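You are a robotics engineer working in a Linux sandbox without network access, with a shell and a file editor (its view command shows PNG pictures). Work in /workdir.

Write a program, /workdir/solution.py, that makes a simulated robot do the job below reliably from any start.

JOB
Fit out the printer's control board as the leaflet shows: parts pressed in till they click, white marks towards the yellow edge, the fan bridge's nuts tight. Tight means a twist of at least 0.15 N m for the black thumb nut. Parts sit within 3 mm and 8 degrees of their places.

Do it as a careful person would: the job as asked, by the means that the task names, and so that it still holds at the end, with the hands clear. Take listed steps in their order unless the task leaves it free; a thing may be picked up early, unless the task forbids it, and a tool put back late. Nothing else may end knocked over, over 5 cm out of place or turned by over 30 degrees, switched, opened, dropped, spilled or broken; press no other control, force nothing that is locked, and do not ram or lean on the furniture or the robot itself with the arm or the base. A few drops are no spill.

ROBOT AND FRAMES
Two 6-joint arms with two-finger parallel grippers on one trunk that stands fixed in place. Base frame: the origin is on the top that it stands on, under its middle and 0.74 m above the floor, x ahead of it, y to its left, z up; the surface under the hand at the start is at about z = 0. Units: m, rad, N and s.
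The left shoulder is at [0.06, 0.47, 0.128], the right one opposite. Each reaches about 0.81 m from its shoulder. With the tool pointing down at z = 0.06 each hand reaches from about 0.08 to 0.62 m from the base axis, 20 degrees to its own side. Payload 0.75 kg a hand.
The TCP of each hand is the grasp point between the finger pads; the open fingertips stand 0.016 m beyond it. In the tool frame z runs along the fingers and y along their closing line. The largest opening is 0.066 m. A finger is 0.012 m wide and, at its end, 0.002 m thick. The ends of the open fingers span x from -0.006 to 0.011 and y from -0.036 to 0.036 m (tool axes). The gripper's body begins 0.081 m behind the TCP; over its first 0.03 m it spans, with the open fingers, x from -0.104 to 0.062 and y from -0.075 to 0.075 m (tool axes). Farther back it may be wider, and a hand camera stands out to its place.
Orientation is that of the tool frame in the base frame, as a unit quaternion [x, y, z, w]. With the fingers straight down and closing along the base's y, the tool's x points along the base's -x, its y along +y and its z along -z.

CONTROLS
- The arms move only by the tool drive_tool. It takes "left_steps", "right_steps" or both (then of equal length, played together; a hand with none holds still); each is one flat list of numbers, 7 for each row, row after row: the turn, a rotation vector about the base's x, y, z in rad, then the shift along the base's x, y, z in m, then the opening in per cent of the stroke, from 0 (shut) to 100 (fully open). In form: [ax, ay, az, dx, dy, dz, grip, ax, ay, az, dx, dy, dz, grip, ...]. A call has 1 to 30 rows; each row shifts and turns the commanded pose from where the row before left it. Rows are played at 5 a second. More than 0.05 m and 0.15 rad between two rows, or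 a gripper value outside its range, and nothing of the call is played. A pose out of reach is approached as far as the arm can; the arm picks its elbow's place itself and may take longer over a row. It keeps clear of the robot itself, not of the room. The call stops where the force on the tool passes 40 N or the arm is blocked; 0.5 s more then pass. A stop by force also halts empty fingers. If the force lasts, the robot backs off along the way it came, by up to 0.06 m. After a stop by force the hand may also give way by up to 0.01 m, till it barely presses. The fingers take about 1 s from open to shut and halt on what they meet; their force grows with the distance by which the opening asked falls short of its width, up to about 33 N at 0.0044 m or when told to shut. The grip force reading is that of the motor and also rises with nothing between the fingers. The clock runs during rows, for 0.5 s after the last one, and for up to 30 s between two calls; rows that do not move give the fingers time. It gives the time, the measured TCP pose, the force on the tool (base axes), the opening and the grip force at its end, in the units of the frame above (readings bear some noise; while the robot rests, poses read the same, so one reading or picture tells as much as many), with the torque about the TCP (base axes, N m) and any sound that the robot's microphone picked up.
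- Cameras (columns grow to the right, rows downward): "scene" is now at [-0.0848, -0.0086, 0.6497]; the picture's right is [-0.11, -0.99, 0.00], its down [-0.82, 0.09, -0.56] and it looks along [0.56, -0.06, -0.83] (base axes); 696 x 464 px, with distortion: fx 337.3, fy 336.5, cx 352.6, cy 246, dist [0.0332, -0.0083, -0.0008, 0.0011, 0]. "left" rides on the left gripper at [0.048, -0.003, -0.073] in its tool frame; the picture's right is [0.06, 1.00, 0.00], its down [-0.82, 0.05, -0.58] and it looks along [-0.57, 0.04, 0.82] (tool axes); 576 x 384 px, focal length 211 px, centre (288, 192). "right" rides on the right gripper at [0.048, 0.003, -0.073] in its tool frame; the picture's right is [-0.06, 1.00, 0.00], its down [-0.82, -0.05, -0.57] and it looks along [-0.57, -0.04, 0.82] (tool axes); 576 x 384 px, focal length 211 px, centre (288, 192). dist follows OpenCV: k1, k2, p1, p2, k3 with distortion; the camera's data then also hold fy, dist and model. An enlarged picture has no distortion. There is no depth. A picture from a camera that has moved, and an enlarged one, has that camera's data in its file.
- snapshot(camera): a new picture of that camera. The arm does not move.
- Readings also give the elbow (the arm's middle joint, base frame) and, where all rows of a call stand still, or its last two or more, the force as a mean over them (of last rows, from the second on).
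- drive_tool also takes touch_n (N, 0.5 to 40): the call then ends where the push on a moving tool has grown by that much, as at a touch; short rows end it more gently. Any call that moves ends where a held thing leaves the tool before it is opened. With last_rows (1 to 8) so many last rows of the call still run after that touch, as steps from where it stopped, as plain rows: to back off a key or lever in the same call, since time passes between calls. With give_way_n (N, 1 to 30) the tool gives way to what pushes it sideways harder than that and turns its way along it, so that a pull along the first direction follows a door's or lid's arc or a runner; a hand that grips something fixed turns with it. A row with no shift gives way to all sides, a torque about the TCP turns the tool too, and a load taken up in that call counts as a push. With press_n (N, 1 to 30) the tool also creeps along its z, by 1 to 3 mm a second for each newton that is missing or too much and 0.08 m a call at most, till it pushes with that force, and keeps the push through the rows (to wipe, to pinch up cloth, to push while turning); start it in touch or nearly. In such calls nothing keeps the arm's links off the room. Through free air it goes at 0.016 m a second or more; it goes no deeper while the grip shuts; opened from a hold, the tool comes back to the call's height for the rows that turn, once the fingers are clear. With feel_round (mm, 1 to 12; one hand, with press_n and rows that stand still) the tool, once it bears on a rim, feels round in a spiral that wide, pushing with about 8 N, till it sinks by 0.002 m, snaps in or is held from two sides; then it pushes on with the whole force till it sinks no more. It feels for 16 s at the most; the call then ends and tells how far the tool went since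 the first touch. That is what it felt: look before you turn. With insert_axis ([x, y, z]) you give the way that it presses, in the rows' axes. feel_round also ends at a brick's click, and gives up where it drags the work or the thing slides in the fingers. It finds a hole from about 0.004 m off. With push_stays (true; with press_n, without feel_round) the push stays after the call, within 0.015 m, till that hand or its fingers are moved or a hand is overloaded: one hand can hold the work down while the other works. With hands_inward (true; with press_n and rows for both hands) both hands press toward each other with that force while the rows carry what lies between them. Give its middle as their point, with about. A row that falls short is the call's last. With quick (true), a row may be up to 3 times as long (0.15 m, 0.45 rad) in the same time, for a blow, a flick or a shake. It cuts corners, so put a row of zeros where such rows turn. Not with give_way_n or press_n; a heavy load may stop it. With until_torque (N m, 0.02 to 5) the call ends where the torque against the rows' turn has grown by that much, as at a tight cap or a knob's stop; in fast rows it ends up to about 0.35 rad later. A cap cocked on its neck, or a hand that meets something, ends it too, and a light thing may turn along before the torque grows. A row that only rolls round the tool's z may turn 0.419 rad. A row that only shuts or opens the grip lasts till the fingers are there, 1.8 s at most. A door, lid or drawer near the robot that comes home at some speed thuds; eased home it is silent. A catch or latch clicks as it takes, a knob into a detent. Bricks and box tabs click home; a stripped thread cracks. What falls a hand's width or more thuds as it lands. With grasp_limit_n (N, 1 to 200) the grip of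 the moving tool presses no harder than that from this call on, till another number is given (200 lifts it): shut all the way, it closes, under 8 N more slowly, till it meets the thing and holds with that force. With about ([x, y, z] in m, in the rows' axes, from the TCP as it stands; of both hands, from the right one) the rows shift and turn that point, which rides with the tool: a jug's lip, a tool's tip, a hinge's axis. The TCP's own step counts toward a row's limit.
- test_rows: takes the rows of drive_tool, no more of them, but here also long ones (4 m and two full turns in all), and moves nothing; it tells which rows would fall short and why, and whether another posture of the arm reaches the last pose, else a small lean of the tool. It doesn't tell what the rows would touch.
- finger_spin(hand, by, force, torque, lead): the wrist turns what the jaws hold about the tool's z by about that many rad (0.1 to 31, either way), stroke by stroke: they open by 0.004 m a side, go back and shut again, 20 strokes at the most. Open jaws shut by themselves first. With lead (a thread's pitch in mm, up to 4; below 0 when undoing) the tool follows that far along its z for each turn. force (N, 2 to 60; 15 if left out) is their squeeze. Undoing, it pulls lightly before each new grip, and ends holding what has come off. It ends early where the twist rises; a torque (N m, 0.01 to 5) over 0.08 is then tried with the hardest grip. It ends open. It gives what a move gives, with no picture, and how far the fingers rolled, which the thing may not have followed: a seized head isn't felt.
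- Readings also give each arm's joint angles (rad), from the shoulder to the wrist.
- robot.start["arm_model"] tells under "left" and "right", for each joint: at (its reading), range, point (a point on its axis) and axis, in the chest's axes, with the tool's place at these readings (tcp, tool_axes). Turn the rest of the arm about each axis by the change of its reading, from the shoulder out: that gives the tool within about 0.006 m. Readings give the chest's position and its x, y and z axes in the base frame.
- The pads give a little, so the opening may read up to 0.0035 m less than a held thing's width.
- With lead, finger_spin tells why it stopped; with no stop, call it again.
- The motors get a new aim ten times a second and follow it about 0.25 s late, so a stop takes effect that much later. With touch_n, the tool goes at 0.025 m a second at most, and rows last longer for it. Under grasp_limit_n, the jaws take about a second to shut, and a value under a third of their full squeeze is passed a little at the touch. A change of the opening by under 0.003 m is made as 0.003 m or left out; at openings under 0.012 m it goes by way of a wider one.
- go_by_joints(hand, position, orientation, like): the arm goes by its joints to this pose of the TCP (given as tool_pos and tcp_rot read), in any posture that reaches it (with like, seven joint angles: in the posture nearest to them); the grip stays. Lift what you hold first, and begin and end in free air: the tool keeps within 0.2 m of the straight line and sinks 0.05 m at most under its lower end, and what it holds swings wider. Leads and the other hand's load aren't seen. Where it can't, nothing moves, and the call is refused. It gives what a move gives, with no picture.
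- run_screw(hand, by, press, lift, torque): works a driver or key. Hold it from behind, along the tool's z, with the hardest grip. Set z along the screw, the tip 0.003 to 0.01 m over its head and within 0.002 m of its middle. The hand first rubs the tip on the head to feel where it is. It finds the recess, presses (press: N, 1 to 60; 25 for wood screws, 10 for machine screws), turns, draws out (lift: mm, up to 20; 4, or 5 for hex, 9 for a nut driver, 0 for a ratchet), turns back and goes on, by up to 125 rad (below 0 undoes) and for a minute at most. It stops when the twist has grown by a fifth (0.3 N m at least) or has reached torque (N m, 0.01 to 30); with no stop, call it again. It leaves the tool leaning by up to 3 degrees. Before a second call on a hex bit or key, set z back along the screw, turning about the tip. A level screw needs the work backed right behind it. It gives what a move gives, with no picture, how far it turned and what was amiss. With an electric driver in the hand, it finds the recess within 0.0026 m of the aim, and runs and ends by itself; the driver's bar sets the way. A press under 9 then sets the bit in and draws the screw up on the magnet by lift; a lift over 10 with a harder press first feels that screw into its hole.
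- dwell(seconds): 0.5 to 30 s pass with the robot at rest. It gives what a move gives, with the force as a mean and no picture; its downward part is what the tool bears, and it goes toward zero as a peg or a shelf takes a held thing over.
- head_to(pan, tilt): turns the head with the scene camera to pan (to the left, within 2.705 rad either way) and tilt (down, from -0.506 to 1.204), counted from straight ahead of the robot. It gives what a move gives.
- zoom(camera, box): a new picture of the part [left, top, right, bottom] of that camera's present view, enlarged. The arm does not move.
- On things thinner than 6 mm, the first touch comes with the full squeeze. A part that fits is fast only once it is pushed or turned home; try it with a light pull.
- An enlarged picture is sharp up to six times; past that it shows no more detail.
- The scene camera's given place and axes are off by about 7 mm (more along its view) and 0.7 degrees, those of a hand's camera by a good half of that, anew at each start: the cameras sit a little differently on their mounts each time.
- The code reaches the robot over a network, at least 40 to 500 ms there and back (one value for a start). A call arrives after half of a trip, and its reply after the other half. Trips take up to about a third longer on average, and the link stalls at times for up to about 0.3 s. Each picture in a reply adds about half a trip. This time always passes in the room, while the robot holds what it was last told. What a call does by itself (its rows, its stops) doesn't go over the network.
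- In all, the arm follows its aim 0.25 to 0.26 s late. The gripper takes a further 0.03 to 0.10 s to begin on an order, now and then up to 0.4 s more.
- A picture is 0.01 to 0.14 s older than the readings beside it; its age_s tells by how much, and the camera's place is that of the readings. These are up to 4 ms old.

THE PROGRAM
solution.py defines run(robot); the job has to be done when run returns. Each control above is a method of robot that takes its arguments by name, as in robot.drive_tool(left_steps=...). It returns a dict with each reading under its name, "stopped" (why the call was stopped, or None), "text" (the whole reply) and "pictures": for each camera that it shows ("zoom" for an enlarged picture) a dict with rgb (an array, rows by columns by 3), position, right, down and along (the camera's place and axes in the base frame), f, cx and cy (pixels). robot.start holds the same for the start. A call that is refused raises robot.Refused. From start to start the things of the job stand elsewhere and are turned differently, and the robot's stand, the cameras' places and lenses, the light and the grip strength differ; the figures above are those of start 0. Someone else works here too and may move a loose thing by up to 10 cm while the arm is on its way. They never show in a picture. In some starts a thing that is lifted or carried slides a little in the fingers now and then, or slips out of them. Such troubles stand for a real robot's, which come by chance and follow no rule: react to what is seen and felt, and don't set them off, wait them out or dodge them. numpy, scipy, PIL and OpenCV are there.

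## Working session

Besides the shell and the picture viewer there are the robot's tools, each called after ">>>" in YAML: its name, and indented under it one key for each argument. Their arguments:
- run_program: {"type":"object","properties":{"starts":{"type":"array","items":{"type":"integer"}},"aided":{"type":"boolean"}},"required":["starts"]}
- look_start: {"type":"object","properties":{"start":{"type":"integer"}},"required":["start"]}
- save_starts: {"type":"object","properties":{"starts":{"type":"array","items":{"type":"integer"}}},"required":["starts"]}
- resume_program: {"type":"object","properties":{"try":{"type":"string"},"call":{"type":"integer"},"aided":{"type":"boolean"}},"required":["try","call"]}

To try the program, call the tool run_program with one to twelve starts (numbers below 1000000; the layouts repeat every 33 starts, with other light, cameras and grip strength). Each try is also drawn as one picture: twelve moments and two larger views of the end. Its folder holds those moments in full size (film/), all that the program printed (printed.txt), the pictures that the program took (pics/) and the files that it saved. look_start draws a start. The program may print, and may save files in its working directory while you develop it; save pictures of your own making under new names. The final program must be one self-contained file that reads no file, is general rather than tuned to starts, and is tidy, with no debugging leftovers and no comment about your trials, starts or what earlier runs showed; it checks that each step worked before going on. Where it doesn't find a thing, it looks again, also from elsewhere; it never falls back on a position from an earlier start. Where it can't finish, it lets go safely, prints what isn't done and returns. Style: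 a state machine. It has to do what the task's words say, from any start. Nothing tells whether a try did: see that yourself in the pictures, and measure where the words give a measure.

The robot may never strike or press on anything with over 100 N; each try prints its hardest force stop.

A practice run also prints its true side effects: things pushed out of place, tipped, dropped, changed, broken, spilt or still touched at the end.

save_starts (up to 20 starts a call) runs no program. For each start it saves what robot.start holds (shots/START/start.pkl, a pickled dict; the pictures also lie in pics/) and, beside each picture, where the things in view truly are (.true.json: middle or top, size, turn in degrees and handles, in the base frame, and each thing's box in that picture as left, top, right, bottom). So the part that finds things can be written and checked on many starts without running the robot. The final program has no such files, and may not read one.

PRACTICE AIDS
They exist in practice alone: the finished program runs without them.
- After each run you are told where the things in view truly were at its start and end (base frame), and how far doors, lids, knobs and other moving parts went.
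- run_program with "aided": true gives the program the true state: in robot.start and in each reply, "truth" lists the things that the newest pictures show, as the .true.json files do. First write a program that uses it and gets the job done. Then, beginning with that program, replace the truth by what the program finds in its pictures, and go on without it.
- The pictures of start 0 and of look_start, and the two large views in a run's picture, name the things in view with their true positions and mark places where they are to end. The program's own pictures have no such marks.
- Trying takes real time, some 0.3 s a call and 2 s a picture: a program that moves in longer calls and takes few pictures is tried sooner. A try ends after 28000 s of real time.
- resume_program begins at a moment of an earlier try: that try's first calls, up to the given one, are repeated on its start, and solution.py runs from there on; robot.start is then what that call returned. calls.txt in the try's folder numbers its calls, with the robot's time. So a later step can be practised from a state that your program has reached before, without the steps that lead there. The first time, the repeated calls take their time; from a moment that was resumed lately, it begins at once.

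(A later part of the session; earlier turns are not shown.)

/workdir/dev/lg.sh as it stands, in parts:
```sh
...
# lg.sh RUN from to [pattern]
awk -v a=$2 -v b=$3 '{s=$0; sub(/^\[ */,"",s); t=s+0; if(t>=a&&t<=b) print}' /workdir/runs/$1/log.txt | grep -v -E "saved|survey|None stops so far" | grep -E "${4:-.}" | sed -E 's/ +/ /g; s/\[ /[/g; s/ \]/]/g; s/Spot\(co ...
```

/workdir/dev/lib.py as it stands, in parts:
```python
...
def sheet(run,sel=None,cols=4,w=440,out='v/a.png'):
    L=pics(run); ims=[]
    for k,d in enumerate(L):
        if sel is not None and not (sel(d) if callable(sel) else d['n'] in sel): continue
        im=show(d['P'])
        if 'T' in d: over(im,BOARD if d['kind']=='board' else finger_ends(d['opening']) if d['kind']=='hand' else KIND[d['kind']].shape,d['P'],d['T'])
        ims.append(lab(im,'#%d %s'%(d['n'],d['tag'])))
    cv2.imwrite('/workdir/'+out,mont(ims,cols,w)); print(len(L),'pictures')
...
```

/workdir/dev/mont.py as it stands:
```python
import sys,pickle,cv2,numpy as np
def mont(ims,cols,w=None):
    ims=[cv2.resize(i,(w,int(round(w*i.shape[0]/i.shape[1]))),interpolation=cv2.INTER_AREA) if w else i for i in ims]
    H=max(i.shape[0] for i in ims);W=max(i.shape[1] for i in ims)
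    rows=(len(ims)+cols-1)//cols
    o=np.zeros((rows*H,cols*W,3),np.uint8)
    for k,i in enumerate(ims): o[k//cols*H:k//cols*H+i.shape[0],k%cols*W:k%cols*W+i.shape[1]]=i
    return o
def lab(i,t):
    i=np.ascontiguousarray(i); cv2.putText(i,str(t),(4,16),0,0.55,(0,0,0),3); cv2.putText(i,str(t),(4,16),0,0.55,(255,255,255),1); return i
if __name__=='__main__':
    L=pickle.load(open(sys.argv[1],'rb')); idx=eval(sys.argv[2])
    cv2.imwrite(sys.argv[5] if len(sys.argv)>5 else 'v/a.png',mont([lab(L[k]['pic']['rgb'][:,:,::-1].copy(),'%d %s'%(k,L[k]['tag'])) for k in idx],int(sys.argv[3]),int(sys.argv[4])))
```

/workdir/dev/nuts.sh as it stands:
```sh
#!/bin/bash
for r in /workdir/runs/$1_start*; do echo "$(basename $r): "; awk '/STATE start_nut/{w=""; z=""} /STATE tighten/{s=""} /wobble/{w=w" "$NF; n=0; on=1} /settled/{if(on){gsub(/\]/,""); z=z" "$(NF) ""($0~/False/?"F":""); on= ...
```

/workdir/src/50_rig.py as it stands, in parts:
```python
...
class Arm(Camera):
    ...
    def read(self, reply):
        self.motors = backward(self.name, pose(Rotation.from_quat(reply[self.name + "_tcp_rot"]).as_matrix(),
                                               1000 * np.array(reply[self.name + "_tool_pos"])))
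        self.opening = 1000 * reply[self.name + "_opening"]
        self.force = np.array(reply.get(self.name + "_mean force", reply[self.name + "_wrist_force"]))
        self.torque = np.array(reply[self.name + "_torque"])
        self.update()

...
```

View /workdir/v/a.png

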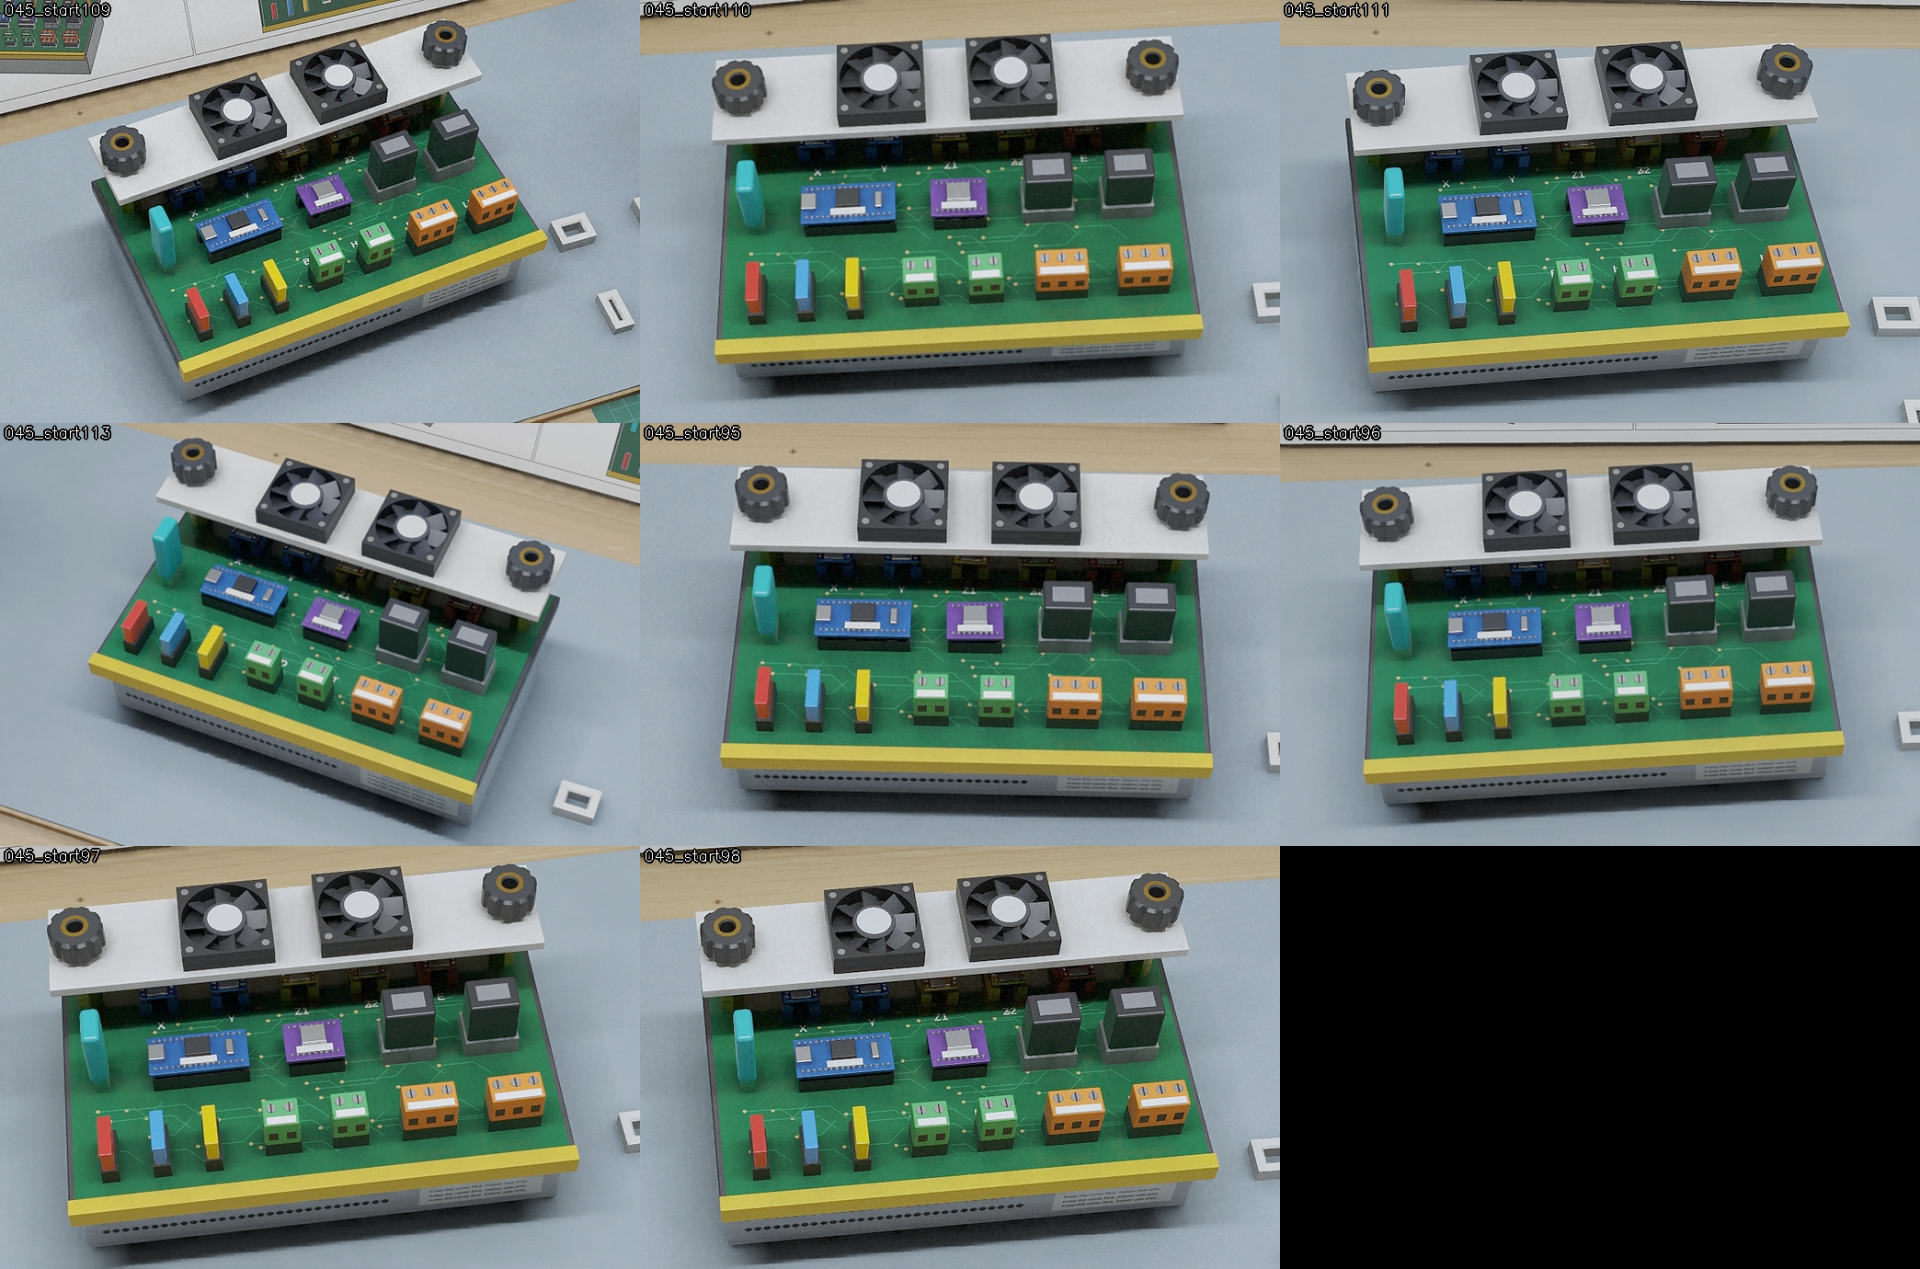

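```bash
cd /workdir && bash dev/nuts.sh 045 | grep -A2 start98 | cut -c1-250; f(){ sed -n "$2,$3p" runs/045_start$1/log.txt | sed -E 's/ +/ /g; s/\[ /[/g; s/Spot\(colour=//; s/at=array//' | cut -c1-${W:-170}; echo; }; f 98 124 262 | grep -v " survey"
```

```text
045_start98: 
   elbow 1.57 twist 0.22 0.25 0.28 0.25 0.21 0.21 0.15 0.22 | wobble 0.4 0.3 0.2 0.2 0.3 0.2 | dz -1.43 -0.29 0.35 0.7 0.8 -0.69
   elbow 0.48 twist 0.15 0.17 0.22 0.24 0.28 0.25 0.32 0.35 | wobble 2.1 0.4 0.2 0.2 0.3 0.3 0.2 | dz 0.91 1.13 -0.47 -0.43 -0.73 1.37F 0.14
[278 #164] examine 'gold', ([186.64, -338.68, 10. ]), area=276.0)
[284 #167] locate gold driver e 0.40 c 0.71 seen 281 score 150 [189.01 -340.34 4.15] tilt 154
[284 #167] locate yellow fuse e 0.76 c 0.98 seen 140 score 404 [191.31 -340.26 9.6 ] tilt 134
[284 #167] examine 'gold', ([224.23, -466.77, 10. ]), area=343.0)
[288 #170] locate gold driver e 0.34 c 0.75 seen 129 score -44 [207.47 -455.95 7.05] tilt 34
[288 #170] locate yellow fuse e 0.36 c 0.95 seen 38 score 5 [210.72 -463.82 17.3 ] tilt 69
[294 #172] examine 'gold', ([322.68, 350.99, 10. ]), area=437.0)
[301 #176] locate gold driver e 0.81 c 0.81 seen 363 score 752 [323.77 350.6 12.45] tilt 180
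[301 #176] locate yellow fuse e 0.45 c 0.82 seen 138 score 109 [320.41 354.86 17.5 ] tilt 88
[301 #176] STATE pick gold driver cpu 19
[301 #176] first grasp left z [0. 0. 1.] y [1. 0. 0.] tip [0. 0. 6.5] w 21.4 c 0.76 lean 0 slant 0
[308 #179] watch left gold driver BAD e 0.08 c 0.00 seen 279 sure 0 turned 0.6 side 2.4 depth -0.1 (raw -0.1 0.6deg) sd 1.7
[310 #180] TROUBLE the gold driver is not where it was
[310 #180] STATE recover gold driver cpu 19
[312 #182] STATE find gold driver cpu 19
[314 #184] look around [323.77 350.6 10. ]
[314 #184] examine 'gold', ([323.77, 350.6 , 10. ]), area=289.61549999999994)
[322 #188] examine 'gold', ([491.28, 227.75, 10. ]), area=517.0)
[326 #191] locate gold driver e 0.39 c 0.83 seen 387 score 168 [482.83 226.46 7.42] tilt 60
[326 #191] locate yellow fuse e 0.47 c 0.90 seen 109 score 137 [477.85 214.89 -0.13] tilt 89
[330 #194] locate gold driver e 0.86 c 0.94 seen 392 score 1139 [484.58 237.69 16.04] tilt 96
[330 #194] locate yellow fuse e 0.44 c 0.98 seen 103 score 221 [480.46 229.7 14.4 ] tilt 75
[330 #194] STATE pick gold driver cpu 22
[330 #194] first grasp left z [0. 1. 0.] y [1. 0. 0.] tip [0. 4.3 2.3] w 21.4 c 1.21 lean 6 slant 0
[342 #198] watch left gold driver OK e 0.91 c 0.99 seen 309 sure 303 turned 0.1 side 0.3 depth -0.0 (raw +0.0 0.0deg) sd 0.8
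[342 #198] afloat 1.4 -> 0.9
[344 #199] settled True [-0.13 0.13 -0.5 -0.35 0.64 1.13]
[346 #201] settled True [-0.28 -0.01 0.02 0.13 -0.17 0.53]
[347 #202] grip left 0.0 -> 20.3
[349 #203] STATE inspect gold driver cpu 22
[349 #204] watch left gold driver OK e 0.92 c 0.98 seen 325 sure 303 turned 0.2 side 0.1 depth -0.1 (raw -1.3 0.0deg) sd 0.9
[349 #204] next grasp (1.1) z [0. 0. -1.] y [0. -1. 0.] tip [-0.4 0. 10.9] w 12.9 c 0.13 | held z [-0. 1. -0.] y [1. 0. -0.] tip [-0.04 4.94 2.47] w 21.5 c 0.00
[349 #204] STATE hand_over gold driver cpu 22
[349 #204] meeting [214.82 146.13 129.82] [-0.65 0.11 2.1 -1.04 1.29 -1.17]
[361 #208] watch left gold driver OK e 0.87 c 0.97 seen 322 sure 303 turned 0.4 side 0.0 depth -0.1 (raw -1.0 0.4deg) sd 0.9
[361 #208] hands e 0.63 seen 47 [0. 0.13 0.04] [-0.42 0.39 -2.44] sd [0.96 3.74 0.44]
[361 #209] watch right gold driver OK e 0.84 c 0.94 seen 121 sure 303 turned 0.4 side 0.8 depth -0.1 (raw -0.9 0.1deg) sd 0.7
[363 #210] settled True [0.2 0.07 0.21 -0.27 0.64 0.36]
[368 #214] settled False [0.03 -0.12 0.16 0.04 0.41 -1.24]
[369 #215] grip right 0.0 -> 11.7
[370 #216] grip left 30.5 -> 30.4
[372 #217] STATE inspect gold driver cpu 23
[372 #218] watch right gold driver OK e 0.78 c 0.75 seen 131 sure 303 turned 0.4 side 0.1 depth -0.0 (raw -0.4 0.0deg) sd 0.9
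[372 #218] next grasp (0.1) None | held z [-0. -0. -1.] y [-0.01 -1. 0. ] tip [-0.36 -0.06 11.95] w 12.9 c 0.00
[372 #218] saved insert2
[372 #218] STATE insert gold driver cpu 23
[387 #223] watch right gold driver OK e 0.73 c 0.84 seen 139 sure 303 turned 0.1 side 0.0 depth -0.0 (raw -0.3 0.1deg) sd 0.9
[387 #223] sight e 0.62 seen 725 board off [-0.14 0.12 -0.02] [-0.18 0.2 -0.83] => turn [1.03 -1.12 0.05] end [0.3 0.06 15.41]
[391 #226] settled True [0.23 0.09 0.08 0.11 -0.02 0.06]
[398 #232] push 4 F [3.28 4.46 13.21] turn [0.11 -0.21 0.13] end [-0.1 0.07 -3.77] open 11.7
[398 #232] landed
[398 #233] watch right gold driver OK e 0.74 c 0.88 seen 132 sure 303 turned 0.2 side 0.0 depth -0.0 (raw -0.2 0.3deg) sd 0.9
[398 #233] sight e 0.62 seen 723 board off [-0.17 0.16 0.01] [-0.34 0.15 -0.91] => turn [-0.01 -0.35 0.07] end [0.08 0.08 -3.66]
[399 #234] push 9 F [3.07 3.23 14.14] turn [0.22 -0.12 -0.05] end [0.06 0.03 -4.25] open 11.7
[401 #235] reply drive_tool None heard: snap
[401 #235] push 14 F [4.2 5.28 18.59] turn [0.11 0.22 -0.06] end [-0.53 0.08 -7.16] open 11.7
[401 #235] STATE release gold driver cpu 24
[403 #237] grip right 17.9 -> 17.9
[405 #238] STATE check gold driver cpu 24
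[405 #239] watch right gold driver OK e 0.72 c 0.89 seen 150 sure 303 turned 1.0 side 0.1 depth -0.4 (raw -0.3 0.1deg) sd 0.9
[405 #239] placed e 0.67 [0.13 1.24 -0.18] [-0.65 -0.03 -6.78] board [337.95 -97.81]
[405 #239] sits [0.13 1.24 -0.18] [-0.52 -0.04 -0.73]
[407 #240] saved 3
[407 #240] STATE begin_part gold driver cpu 24
[407 #240] STATE find gold driver cpu 24
[421 #251] look around [462.64 -7.4 9.54]
[421 #251] examine 'gold', ([502.3 , -86.34, 10. ]), area=43.0)
[423 #254] locate gold driver e 0.16 c 0.49 seen 174 score -107 [500.25 -82.24 6.48] tilt 158
[423 #254] locate yellow fuse e 0.18 c 0.55 seen 35 score -17 [497.3 -81.49 -0.42] tilt 81
[423 #254] examine 'gold', ([116.21, 275.85, 10. ]), area=35.0)
[441 #260] look around [463.33 -187.39 9.74]
[449 #263] look around [337.34 72.12 9.35]
[457 #266] look around [338.64 -267.87 9.74]
[460 #268] look around [337.94 -97.8 72.55]
[464 #270] look around [130. -120. 10.]
[468 #272] look around [170. -330. 10.]
[472 #274] look around [400. -330. 10.]
[475 #276] look around [560. -330. 10.]
[478 #278] look around [400. -570. 10.]
[481 #280] look around [170. -620. 10.]
[488 #283] look around [130. 120. 10.]
[491 #285] look around [170. 330. 10.]
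[495 #287] look around [400. 330. 10.]
[498 #289] look around [560. 330. 10.]
[502 #291] look around [400. 570. 10.]
[505 #293] look around [170. 620. 10.]
[509 #302] examine 'gold', ([226.57, -464.17, 10. ]), area=212.0)
[516 #305] locate gold driver e 0.38 c 0.29 seen 144 score -64 [244.34 -472.21 2.85] tilt 89
[516 #305] locate yellow fuse e 0.53 c 0.72 seen 99 score 79 [245.44 -477.16 22.94] tilt 130
[524 #310] locate gold driver e 0.35 c 0.27 seen 158 score -96 [261.48 -474.25 10.65] tilt 54
[524 #310] locate yellow fuse e 0.53 c 0.64 seen 97 score 59 [268.29 -469.99 12.38] tilt 100
[531 #312] examine 'gold', ([111.04, 286.55, 10. ]), area=33.0)
[551 #318] look around [462.64 -7.4 9.54]
[554 #320] look around [463.33 -187.39 9.74]
[562 #323] look around [337.34 72.12 9.35]
[570 #326] look around [338.64 -267.87 9.74]
[573 #328] look around [337.94 -97.8 72.55]
[573 #328] examine 'gold', ([502.21, -82.35, 10. ]), area=42.0)
[577 #331] locate gold driver e 0.17 c 0.48 seen 167 score -99 [499.53 -83.21 7.89] tilt 158
[577 #331] locate yellow fuse e 0.23 c 0.62 seen 63 score -14 [500.07 -73.85 -7.07] tilt 90
[583 #333] look around [130. -120. 10.]
[587 #335] look around [170. -330. 10.]
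[592 #337] look around [400. -330. 10.]
[596 #339] look around [560. -330. 10.]
[599 #341] look around [400. -570. 10.]
[599 #341] examine 'gold', ([202.06, -457. , 10. ]), area=69.0)
[604 #345] look around [170. -620. 10.]
[613 #348] look around [130. 120. 10.]
[616 #350] look around [170. 330. 10.]
[619 #352] look around [400. 330. 10.]
[622 #354] look around [560. 330. 10.]
[626 #356] look around [400. 570. 10.]
[628 #358] look around [170. 620. 10.]
[628 #358] TROUBLE no gold driver is to be found
[628 #358] STATE recover gold driver cpu 50
[631 #360] STATE find gold driver cpu 50
[631 #360] examine 'gold', ([225.19, -470.2 , 10. ]), area=375.0)
[636 #364] locate gold driver e 0.45 c 0.25 seen 165 score -33 [247.53 -475.23 9.28] tilt 103
[636 #364] locate yellow fuse e 0.65 c 0.74 seen 61 score 74 [244.67 -470.29 10.32] tilt 36
[648 #370] examine 'gold', ([114.26, 276.49, 10. ]), area=128.0)
[656 #374] locate gold driver e 0.19 c 0.16 seen 136 score -157 [114.28 266.16 -7.37] tilt 72
[656 #374] locate yellow fuse e 0.45 c 0.42 seen 83 score 7 [114.99 279.08 12.11] tilt 163
[660 #377] locate gold driver e 0.26 c 0.31 seen 161 score -116 [105.95 279.73 -3.4 ] tilt 67
[660 #377] locate yellow fuse e 0.37 c 0.47 seen 46 score -11 [112.51 280.72 -1.85] tilt 70
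[674 #388] look around [462.64 -7.4 9.54]
[674 #388] examine 'gold', ([498.8 , -86.99, 10. ]), area=32.0)
[677 #391] locate gold driver e 0.14 c 0.46 seen 192 score -158 [498.34 -85.56 12.38] tilt 164
[677 #391] locate yellow fuse e 0.21 c 0.68 seen 70 score -14 [501.64 -74.98 -2.69] tilt 88
[681 #393] look around [463.33 -187.39 9.74]
[688 #396] look around [337.34 72.12 9.35]
[696 #399] look around [338.64 -267.87 9.74]
[696 #399] examine 'gold', ([141.24, 262.13, 10. ]), area=80.0)
[703 #403] locate gold driver e 0.11 c 0.12 seen 136 score -218 [110.29 273.14 -5. ] tilt 59
[703 #403] locate yellow fuse e 0.53 c 0.27 seen 47 score 9 [107.92 270.38 -1.52] tilt 33
[703 #403] examine 'gold', ([432.85, -391.33, 10. ]), area=26.0)
[711 #407] locate gold driver e 0.20 c 0.38 seen 171 score -142 [425.79 -386.52 18.79] tilt 137
```

```bash
cd /workdir && cat src/75_finder.py src/65_spots.py
```

```text
# ---------------------------------------------------------------------------------------------
# Finding parts
# ---------------------------------------------------------------------------------------------

KINDS = list(dict.fromkeys(kind for kind, _ in PLAN))


def usual_area(kind):
    """About how much of its own colour a part shows."""
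    if kind is BRIDGE:
        return 1500.0
    size = kind.body.solids[0][0].max(0) - kind.body.solids[0][0].min(0)
    return max(250.0, 0.6 * float(size @ np.roll(size, 1)))


def sighted(kind, camera, fit):
    """A part that is known from this one fit."""
    seen, covariance, _ = fit.weighed(fit.pose, doubt(0.1, 5) ** 2, kind.shape.middle)
    return Part(kind, camera.pose @ seen, covariance + doubt(0.7 * DEG, 1.3) ** 2)


def agree(a, b):
    """Whether two sightings are of one part, lying the same way."""
    turns = [S @ F for S in a.kind.symmetry for F in (np.eye(4), a.kind.flip) if F is not None]
    return a.kind is b.kind and norm(a.middle - b.middle) < 5 and min(angle_between(a.pose @ T, b.pose) for T in turns) < 10 * DEG


class Finder:
    """Seeks patches of colour with all cameras, and recognises them from close by."""

    def __init__(self, bench):
        self.bench, self.rig, self.room = bench, bench.rig, bench.room
        self.dismissed = []  # patches that were examined in vain, each with whether it was for the bridge

    def scan(self, camera, picture):
        """Brings the patches up to date from a picture."""
        bench = self.bench
        known = [(MAST, np.eye(4)), (BASES, np.eye(4)), (LEAFLET, bench.leaflet), (FITTINGS, bench.board)] + bench.mounted()
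        known += [(part.kind.body, part.pose) for part in bench.parts if part.holder is not None]
        known += [thing for arm in self.rig.arms for thing in arm.fingers() + [(PALM, arm.tool)] * (arm is not camera)]
        for spot in find_spots(picture, known, bench.board, bench.mat):
            same = [old for old in bench.spots if old.colour == spot.colour and norm(old.at - spot.at) < 22]
            explained = any(part.kind.body.distance(carry(inverse(part.pose), spot.at)) < 12 for part in bench.parts)
            if not explained and all(old.area < 1.5 * spot.area for old in same):
                bench.spots = [old for old in bench.spots if old not in same] + [spot]

    def survey(self):
        """Looks over the whole bench with the scene camera."""
        for arm in self.rig.arms:
            self.bench.park(arm)
        self.bench.spots = []
        for x, y in itertools.product((170, 450), (-460, -155, 155, 460)):
            self.scan(self.rig.scene, self.rig.scene.close_up(around((x, y, 10), (165, 175, 30))))

    def look_at(self, target, distances, slope=57 * DEG, earlier=()):
        """Brings a hand's camera to look at a point, from another side than earlier cameras. Returns that arm, or None."""
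        for arm in sorted(self.rig.arms, key=lambda arm: norm(SHOULDERS[arm.name] - target)):
            if arm.load is not None:
                continue
            self.bench.make_way(arm)
            postures = self.bench.viewpoints(arm, target, distances, 2500)
            if len(postures):
                eyes = (forward(arm.name, postures) @ arm.mount)[:, :3, 3] - target
                cost = 0.5 * np.abs(postures - arm.joints).max(1) + ((np.arcsin(unit(eyes)[:, 2]) - slope) / (12 * DEG)) ** 2
                cost += (np.linalg.norm(eyes, axis=1) - distances[0]) / 60
                for camera in earlier:
                    cost += 12 * np.maximum(0, unit(eyes) @ unit(camera[:3, 3] - target) - 0.7)
                arm.grip = FULL_OPENING
                self.room.travel(arm, postures[cost.argmin()])
                return arm
        return None

    def look_around(self, target):
        arm = self.look_at(target, (230, 300), 65 * DEG)
        if arm is not None:
            self.scan(arm, arm.snapshot())

    def examine(self, spot):
        """Looks closely at a patch, from several sides. Returns the part that it is, if any."""
        bench = self.bench
        bench.spots.remove(spot)
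        wanted = [kind for kind in KINDS if kind.colour == spot.colour and kind is not BRIDGE
                  and sum(kind is k for k, _ in PLAN) > sum(kind is k for k, _ in bench.fitted)]
        at, cameras, guesses = spot.at, [], []
        for attempt in range(5):
            arm = self.look_at(at, (125, 220), earlier=cameras)
            if arm is None:
                break
            cameras.append(arm.pose)
            part, fit = self.identify(arm, wanted, at, guesses[-2:])
            if part is not None:
                if any(agree(part, guess) for guess in guesses) or fit.edges > 0.7 and fit.colour > 0.6:
                    return part
                guesses, at = guesses + [part], np.r_[part.middle[:2], at[2]]
            elif attempt >= 2 * len(guesses) + (spot.area > 100 or spot.colour not in PATCH_SIZES):
                break
        return None

    def identify(self, arm, kinds, at, guesses):
        """The part of one of these kinds that the hand's camera shows near a point, if any, and its fit."""
        bench, size = self.bench, max(kind.shape.radius for kind in kinds)
        picture = arm.close_up(around(at, size + 18))
        near, area = patch_near(picture, kinds[0].colour, carry(inverse(arm.pose), at), size + 18)
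        if area < 10:
            return None, None
        near = self.on_bench(picture, near, at[2])
        picture = arm.close_up(around(carry(arm.pose, near), size + 2))
        hidden = bench.covers(arm, kinds)
        fits = [(kind, locate(picture, kind, near, hidden)) for kind in kinds]
        fits += [(guess.kind, Matcher(picture, guess.kind.shape, near, hidden).track(inverse(arm.pose) @ guess.pose, doubt(0.08, 3)))
                 for guess in guesses]
        for kind, fit in sorted(fits, key=lambda pair: -pair[1].score):
            middle = carry(arm.pose @ fit.pose, kind.shape.middle)
            if (fit.good and fit.score > 60 and fit.seen > 2.5 * kind.shape.radius and -12 < bench.afloat(kind, arm.pose @ fit.pose) < 8
                    and all(shape.distance(carry(inverse(place), middle)) > 1 for shape, place in bench.mounted())):
                return sighted(kind, arm, fit), fit
        return None, None

    def on_bench(self, picture, near, height):
        """Moves a point along its line of sight to the height at which a part's middle would be there."""
        at = on_plane(picture, picture.project(near), height)
        if height < 30:
            at = on_plane(picture, picture.project(near), 18 if self.bench.on_mat(at) else 10)
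        return carry(inverse(picture.camera), at)

    def note(self, part):
        bench, to_part = self.bench, inverse(part.pose)
        bench.parts = [old for old in bench.parts if norm(old.middle - part.middle) > 15] + [part]
        bench.spots = [spot for spot in bench.spots if part.kind.body.distance(carry(to_part, spot.at)) > 10]

    def examine_bridge(self, spot):
        """Fits the bridge, in any direction, to a patch that may be one of its fans or both."""
        bench = self.bench
        arm = self.look_at(spot.at, (220, 280), 68 * DEG)
        if arm is None:
            return None
        picture = arm.close_up(around(spot.at, (150, 150, 20)))
        matcher, fits = Matcher(picture, BRIDGE.shape, None, bench.covers(arm, spot)), []
        heights = [spot.at[2]] + [BOARD_HEIGHT + 30, BOARD_HEIGHT + 48] * over_board(bench.board, spot.at)
        for height, angle, fan in itertools.product(heights, np.arange(0, np.pi, 12 * DEG), (-30, 0, 30)):
            middle = self.on_bench(picture, carry(inverse(arm.pose), spot.at), height)
            T = pose(arm.pose[:3, :3].T @ spin(2, angle), middle) @ shift((0, fan, -10))
            fits.append((matcher.cues.scorer(T, matcher.sight(T, 150, 200))(np.zeros((1, 6)), middle, 2.0)[0], T))
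        fits = [matcher.track(T, doubt(0.07, 5)) for _, T in sorted(fits, key=lambda pair: -pair[0])[:4]]
        fit = max(fits, key=lambda fit: fit.score)
        return sighted(BRIDGE, arm, fit) if fit.good and fit.seen > 300 else None

    def looks(self, kind, near):
        """Ever wider searches for patches. The place where a part was last seen counts as one."""
        if near is not None:
            yield self.look_around(near)
            self.bench.spots.append(Spot(kind.colour, near, usual_area(kind)))
        yield None
        for _ in range(2):
            yield self.survey()
            board = self.bench.board
            places = [carry(board, (x, y, 10 - BOARD_HEIGHT)) for x, y in ((125, 90), (125, -90), (0, 170), (0, -170))]
            places += [carry(board, 10 * Z)] + [np.array([x, side * y, 10.0]) for side in (-1, 1)
                                                for x, y in ((130, 120), (170, 330), (400, 330), (560, 330), (400, 570), (170, 620))]
            for place in places if near is None else sorted(places, key=lambda place: norm(place - near)):
                yield self.look_around(place)
            self.dismissed = []

    def find(self, kind, near=None):
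        """A loose part of this kind, or None; `near` is where one was last seen."""
        bench = self.bench

        def known():
            return [part for part in bench.parts if part.kind is kind]

        def odds(spot):
            away = norm(spot.at - (bench.board[:3, 3] if near is None else near))
            clutter = over_board(bench.board, spot.at) and (near is None or kind.colour in ("green", "black"))
            return abs(np.log(spot.area / usual_area(kind))) + max(0.0, away - 450 * (near is None)) / 200 + 1.5 * clutter

        def is_dismissed(spot):
            return any(bridge == (kind is BRIDGE) and old.colour == spot.colour and norm(old.at - spot.at) < 15 for old, bridge in self.dismissed)

        if known():
            return known()[0]
        for count, _ in enumerate(self.looks(kind, near)):
            for _ in range(4):
                spots = [spot for spot in bench.spots if spot.colour == kind.colour and odds(spot) < 1.5 + 0.5 * count and not is_dismissed(spot)]
                if not spots:
                    break
                spot = min(spots, key=odds)
                self.dismissed.append((spot, kind is BRIDGE))
                part = self.examine_bridge(spot) if kind is BRIDGE else self.examine(spot)
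                if part is not None:
                    self.dismissed.pop()
                    self.note(part)
                if known():
                    return known()[0]
        return None
# ---------------------------------------------------------------------------------------------
# Patches of colour
# ---------------------------------------------------------------------------------------------

PART_COLOURS = sorted({kind.colour for kind, _ in PLAN})
# Least width, least area and greatest length of a patch, for the colours that the bench itself has.
PATCH_SIZES = {"black": (6, 90, 130), "gold": (3, 25, 65), "orange": (3, 25, 65), "green": (3, 25, 65)}
BENCH_LOW, BENCH_HIGH = np.array([-60.0, -760.0]), np.array([700.0, 760.0])  # where parts are sought


@dataclass(eq=False)
class Spot:
    """A patch of colour that may be a part."""
    colour: str
    at: np.ndarray
    area: float


def over_board(board, point):
    return bool((np.abs(carry(inverse(board), point)[:2]) < (70, 109)).all())


def on_plane(picture, pixel, height):
    """The point at this height that a pixel shows."""
    ray, eye = picture.ray(pixel) @ picture.camera[:3, :3].T, picture.camera[:3, 3]
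    return eye + ray * ((height - eye[2]) / np.minimum(ray[..., 2:], -0.05))


def outlines(picture, things):
    """Mask of the pixels that these things, with their poses in the base frame, cover."""
    mask = np.zeros(picture.size[::-1], "u1")
    for shape, place in things:
        for corners, _, _ in shape.solids:
            seen = carry(inverse(picture.camera) @ place, corners)
            ahead, behind = seen[seen[:, 2] > 5], seen[seen[:, 2] <= 5]
            if len(ahead):
                cuts = [a + (b - a) * (a[2] - 5) / (a[2] - b[2]) for a in ahead for b in behind]
                pixels = np.clip(picture.project(np.vstack([ahead] + cuts)), -30000, 30000)
                cv2.fillConvexPoly(mask, cv2.convexHull(np.round(pixels).astype(np.int32)), 1)
    return mask


def find_spots(picture, known, board, mat):
    """The patches of the parts' colours in a picture, but for the things known to be there."""
    rim = np.array([(u, v) for u in np.linspace(0, 1, 5) for v in np.linspace(0, 1, 5)]) * picture.size
    footprint, eye = on_plane(picture, rim, 10)[:, :2], picture.camera[:3, 3]
    low, high = np.maximum(footprint.min(0), BENCH_LOW), np.minimum(footprint.max(0), BENCH_HIGH)
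    if (high - low).min() < 30:
        return []
    grid = np.stack(np.meshgrid(np.arange(low[0], high[0]), np.arange(low[1], high[1]), [10.0]), -1)[:, :, 0]
    seen = carry(inverse(picture.camera), grid)
    pixels = picture.project(seen).astype("f")
    from_above = cv2.remap(cv2.blur(picture.rgb, (2, 2)), pixels, None, cv2.INTER_LINEAR, borderMode=cv2.BORDER_REPLICATE)
    covered = cv2.remap(outlines(picture, known) | (picture.rgb.max(2) == 0), pixels, None, cv2.INTER_NEAREST)
    usable = picture.shows(seen) & (seen[..., 2] < 2.5 * picture.focal) & (cv2.dilate(covered, np.ones((5, 5))) == 0)
    tone = np.clip(np.sqrt(from_above) * 230, 0, 255).astype("u1")
    stands_out = usable & (cv2.absdiff(tone, cv2.medianBlur(tone, 71)).max(2) > 22)
    likeness, spots = colour_maps(from_above), []
    for colour in PART_COLOURS:
        mask = (stands_out & (likeness[COLOURS.index(colour)] > 0.5)).astype("u1")
        thinnest, smallest, longest = PATCH_SIZES.get(colour, (2, 15, 65))
        mask = cv2.morphologyEx(mask, cv2.MORPH_CLOSE, np.ones((3, 3)))
        mask = cv2.morphologyEx(mask, cv2.MORPH_OPEN, np.ones((thinnest, thinnest)))
        _, _, stats, middles = cv2.connectedComponentsWithStats(mask)
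        share = cv2.blur(likeness[COLOURS.index(colour)] * usable, (61, 61))
        for (_, _, width, height, area), middle in zip(stats[1:], middles[1:]):
            sprawling = colour == "gold" and share[int(middle[1]), int(middle[0])] > 0.45
            if area > smallest and max(width, height) < longest and not sprawling:
                at = np.r_[low + middle, 10.0]
                higher = eye + (at - eye) * (eye[2] - BOARD_HEIGHT - 8) / (eye[2] - 10)
                start, end = carry(inverse(board), [eye, at])
                if over_board(board, higher):
                    spots.append(Spot(colour, higher, float(area)))
                elif SURROUNDINGS.distance(carry(inverse(mat), at)) > 0 and SUPPLY.cast(start, (end - start)[None])[0][0] > 1:
                    spots.append(Spot(colour, at, float(area)))
    return spots
```

```bash
cd /workdir && f(){ sed -n "$2,$3p" runs/045_start$1/log.txt | sed -E 's/ +/ /g; s/\[ /[/g; s/Spot\(colour=//; s/at=array//' | cut -c1-${W:-170}; echo; }; f 98 262 300 | grep -v " survey"; grep " survey" runs/045_start98/log.txt | head -6 | tr ' ' '\n' | grep -E "gold|survey|#" | tr '\n' ' '
```

```text
[711 #407] locate gold driver e 0.20 c 0.38 seen 171 score -142 [425.79 -386.52 18.79] tilt 137
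[711 #407] locate yellow fuse e 0.23 c 0.58 seen 42 score -12 [430.12 -375.66 6.4 ] tilt 87
[715 #409] look around [337.94 -97.8 72.55]
[719 #411] look around [130. -120. 10.]
[723 #413] look around [170. -330. 10.]
[723 #413] examine 'gold', ([74.95, -291.21, 10. ]), area=181.0)
[736 #419] look around [400. -330. 10.]
[740 #421] look around [560. -330. 10.]
[744 #423] look around [400. -570. 10.]
[744 #423] examine 'gold', ([268.9 , -51.31, 71. ]), area=48.0)
[750 #426] locate gold driver e 0.05 c 0.47 seen 81 score -126 [276.94 -47.53 56.55] tilt 51
[750 #426] locate yellow fuse e 0.54 c 0.98 seen 63 score 97 [282.99 -53.99 83.36] tilt 30
[756 #429] locate gold driver e 0.28 c 0.51 seen 132 score -89 [272.17 -52.52 80.79] tilt 68
[756 #429] locate yellow fuse e 0.55 c 0.99 seen 49 score 86 [264.68 -45.16 103.13] tilt 2
[762 #432] locate gold driver e 0.36 c 0.33 seen 129 score -18 [273.63 -45.1 52.31] tilt 140
[762 #432] locate yellow fuse e 0.63 c 0.98 seen 70 score 140 [256.94 -68.42 93. ] tilt 11
[771 #435] look around [170. -620. 10.]
[778 #438] look around [130. 120. 10.]
[778 #438] examine 'gold', ([227.81, -498.03, 10. ]), area=141.0)
[785 #442] locate gold driver e 0.33 c 0.28 seen 150 score -135 [236.27 -478.45 12.62] tilt 100
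[785 #442] locate yellow fuse e 0.67 c 0.70 seen 58 score 67 [242.37 -473.84 13.8 ] tilt 48
[791 #445] locate gold driver e 0.38 c 0.24 seen 159 score -85 [269.42 -472.97 6.59] tilt 74
[791 #445] locate yellow fuse e 0.53 c 0.63 seen 49 score 24 [260.12 -468.06 6.43] tilt 97
[801 #449] examine 'gold', ([86.98, -305.38, 10. ]), area=82.0)
[804 #451] examine 'gold', ([141.79, 299.36, 10. ]), area=45.0)
[811 #455] locate gold driver e 0.31 c 0.77 seen 287 score -46 [121.97 289.66 -15.39] tilt 121
[811 #455] locate yellow fuse e 0.52 c 0.83 seen 37 score 19 [143.68 298.38 16.11] tilt 25
[814 #457] look around [170. 330. 10.]
[818 #459] look around [400. 330. 10.]
[821 #461] look around [560. 330. 10.]
[825 #463] look around [400. 570. 10.]
[825 #463] examine 'gold', ([454.71, 278.16, 10. ]), area=49.0)
[836 #467] look around [170. 620. 10.]
[839 #476] examine 'gold', ([224.43, -467.1 , 10. ]), area=353.0)
[846 #479] locate gold driver e 0.40 c 0.31 seen 158 score -61 [237.78 -476.16 11.47] tilt 92
[846 #479] locate yellow fuse e 0.54 c 0.73 seen 100 score 70 [238.59 -476.5 19.53] tilt 132
[850 #482] locate gold driver e 0.47 c 0.23 seen 177 score -3 [242.49 -471.56 -7.92] tilt 59
[850 #482] locate yellow fuse e 0.52 c 0.49 seen 37 score 11 [243.55 -468.35 -0.87] tilt 119

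#52] survey gold(224,-467):343 gold(187,-339):276 gold(111,287):26 gold(368,99):36 gold(488,239):594 gold(323,351):437 #249] survey gold(224,-467):340 gold(116,276):35 #302] survey gold(227,-464):212 gold(111,287):33 #386] survey gold(227,-464):231 gold(116,275):43 #476] survey gold(224,-467):353 gold(111,287):31 
```

```bash
cd /tmp && cat > /tmp/e2.py <<'E'
exec(open('/workdir/dev/lib.py').read())
sheet('045_start98', lambda d: d['n'] in (179,184,263,283,285,287,289,291,293) , 3, 640)
E
python3 /tmp/e2.py
```

```text
406 pictures
```

View /workdir/v/a.png

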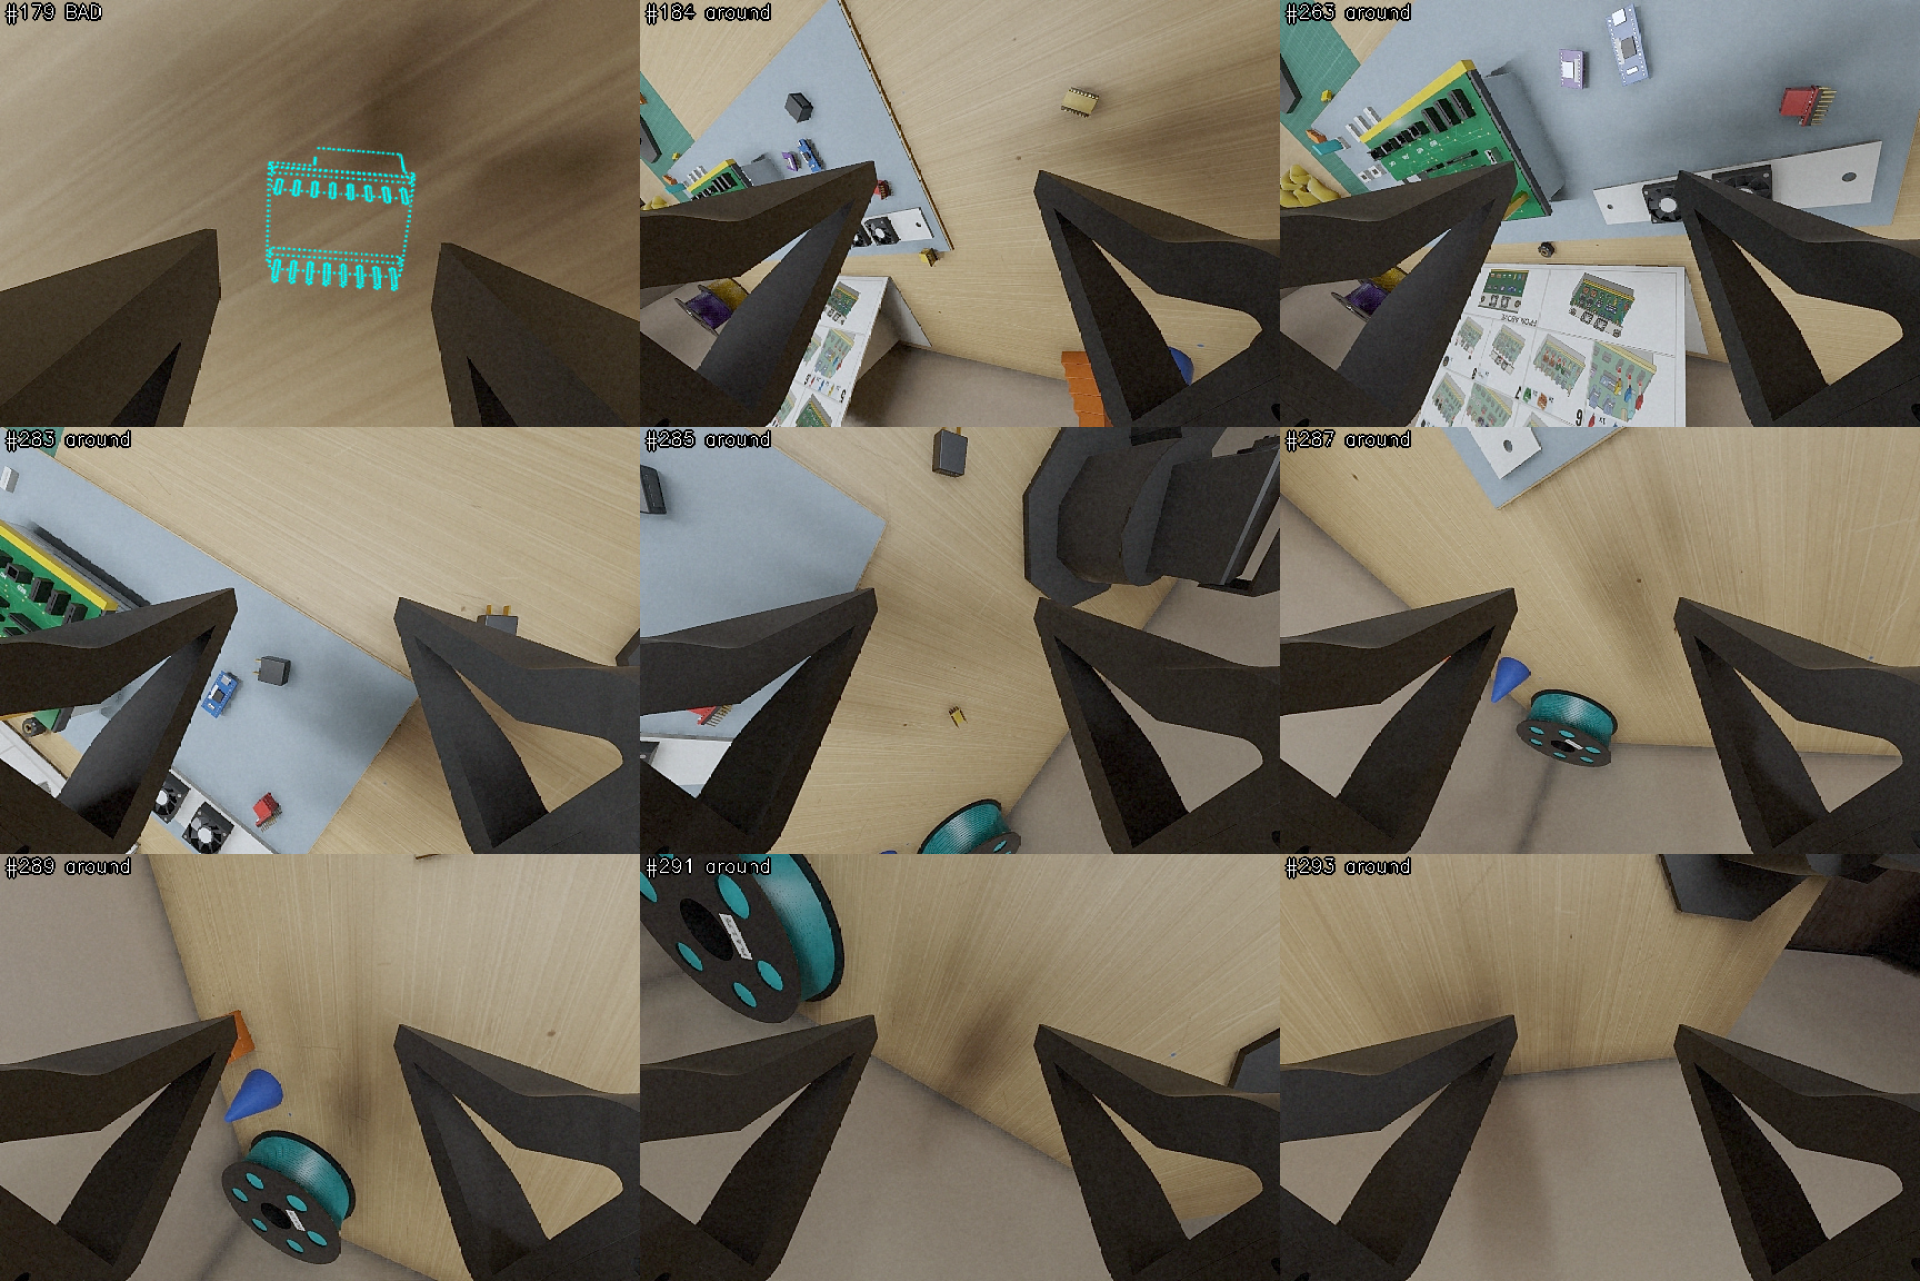

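```bash
cd /workdir && f(){ sed -n "$2,$3p" runs/045_start$1/log.txt | sed -E 's/ +/ /g; s/\[ /[/g; s/Spot\(colour=//; s/at=array//' | cut -c1-${W:-170}; echo; }; f 98 301 345 | grep -v " survey" | grep -v "look around" | tail -22
```

```text
[924 #515] locate gold driver e 0.21 c 0.37 seen 167 score -132 [429.62 -384.39 12.51] tilt 137
[924 #515] locate yellow fuse e 0.24 c 0.58 seen 41 score -10 [436.33 -383.15 8.66] tilt 83
[937 #521] examine 'gold', ([75.34, -292.26, 10. ]), area=260.0)
[946 #526] locate gold driver e 0.37 c 0.87 seen 162 score 38 [81.92 -295.69 6.99] tilt 54
[946 #526] locate yellow fuse e 0.45 c 0.94 seen 114 score 82 [74.36 -283.81 27.26] tilt 70
[976 #541] examine 'gold', ([348.53, 436.65, 10. ]), area=58.0)
[979 #544] locate gold driver e 0.85 c 0.96 seen 349 score 969 [351.09 443.8 12.54] tilt 180
[979 #544] locate yellow fuse e 0.64 c 0.87 seen 74 score 244 [353.73 436.69 27.73] tilt 52
[979 #544] STATE pick gold driver cpu 91
[979 #544] first grasp left z [0. 0. 1.] y [0. -1. 0.] tip [3.2 0. 6.5] w 15.4 c 0.77 lean 0 slant 0
[986 #547] watch left gold driver OK e 0.78 c 0.89 seen 229 sure 35 turned 0.2 side 0.2 depth 0.2 (raw +0.0 0.1deg) sd 0.9
[986 #547] afloat 2.0 -> 1.2
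[986 #547] settled True [-0.03 -0.42 0.41 0.68 0.85 -1.59]
[988 #548] settled True [0.05 0.02 -0.22 -0.14 -0.32 -0.74]
[989 #549] grip left 0.0 -> 14.4
[991 #550] STATE inspect gold driver cpu 92
[991 #551] watch left gold driver OK e 0.77 c 0.89 seen 229 sure 113 turned 1.0 side 0.9 depth -0.1 (raw -0.8 0.1deg) sd 0.9
[991 #551] next grasp (1.8) z [0. 0. -1.] y [0. -1. 0.] tip [-0.4 0. 12.7] w 12.9 c 0.32 | held z [-0.01 0.01 1. ] y [0.01 -1. 0.01] tip [2.56 0.17 6.29] w 15.6 c 0.00
[991 #551] STATE hand_over gold driver cpu 92
[991 #551] meeting [221.75 85.29 195.48] [-0.68 0.2 2.11 -1.62 1.43 -1.7 ]
[1008 #556] watch left gold driver OK e 0.84 c 0.95 seen 220 sure 165 turned 0.5 side 0.1 depth -0.1 (raw -1.0 0.2deg) sd 0.9
```

```bash
cd /workdir && ls runs/045_start98/pics | sed -n '1,3p'; ls runs/045_start98/pics | grep -E "^(184|24[0-9]|285)_.*png"; grep -n "HUES" -A8 src/20_shapes.py | head -30; grep -l "find_spots" dev/*.py
```

```text
000_left.json
000_left.png
000_right.json
244_zoom.png
245_zoom.png
285_zoom.png
6:HUES = {"red": (0, 12, 0.36), "orange": (26, 8, 0.48), "gold": (47, 9, 0.48), "green": (134, 12, 0.33),
7-        "board": (146, 16, 0.33), "teal": (182, 11, 0.48), "blue": (216, 15, 0.42), "purple": (268, 20, 0.3)}
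8:COLOURS = list(HUES) + ["black", "white", "metal"]
9-
10-
11-def block(x, y, z, colour, rounding=0.0):
12-    """A box; each of x, y, z is a (from, to) pair, or a width about zero."""
13-    spans = [(-s / 2, s / 2) if np.isscalar(s) else s for s in (x, y, z)]
14-    return np.array(list(itertools.product(*spans)), float), colour, rounding
15-
16-
```

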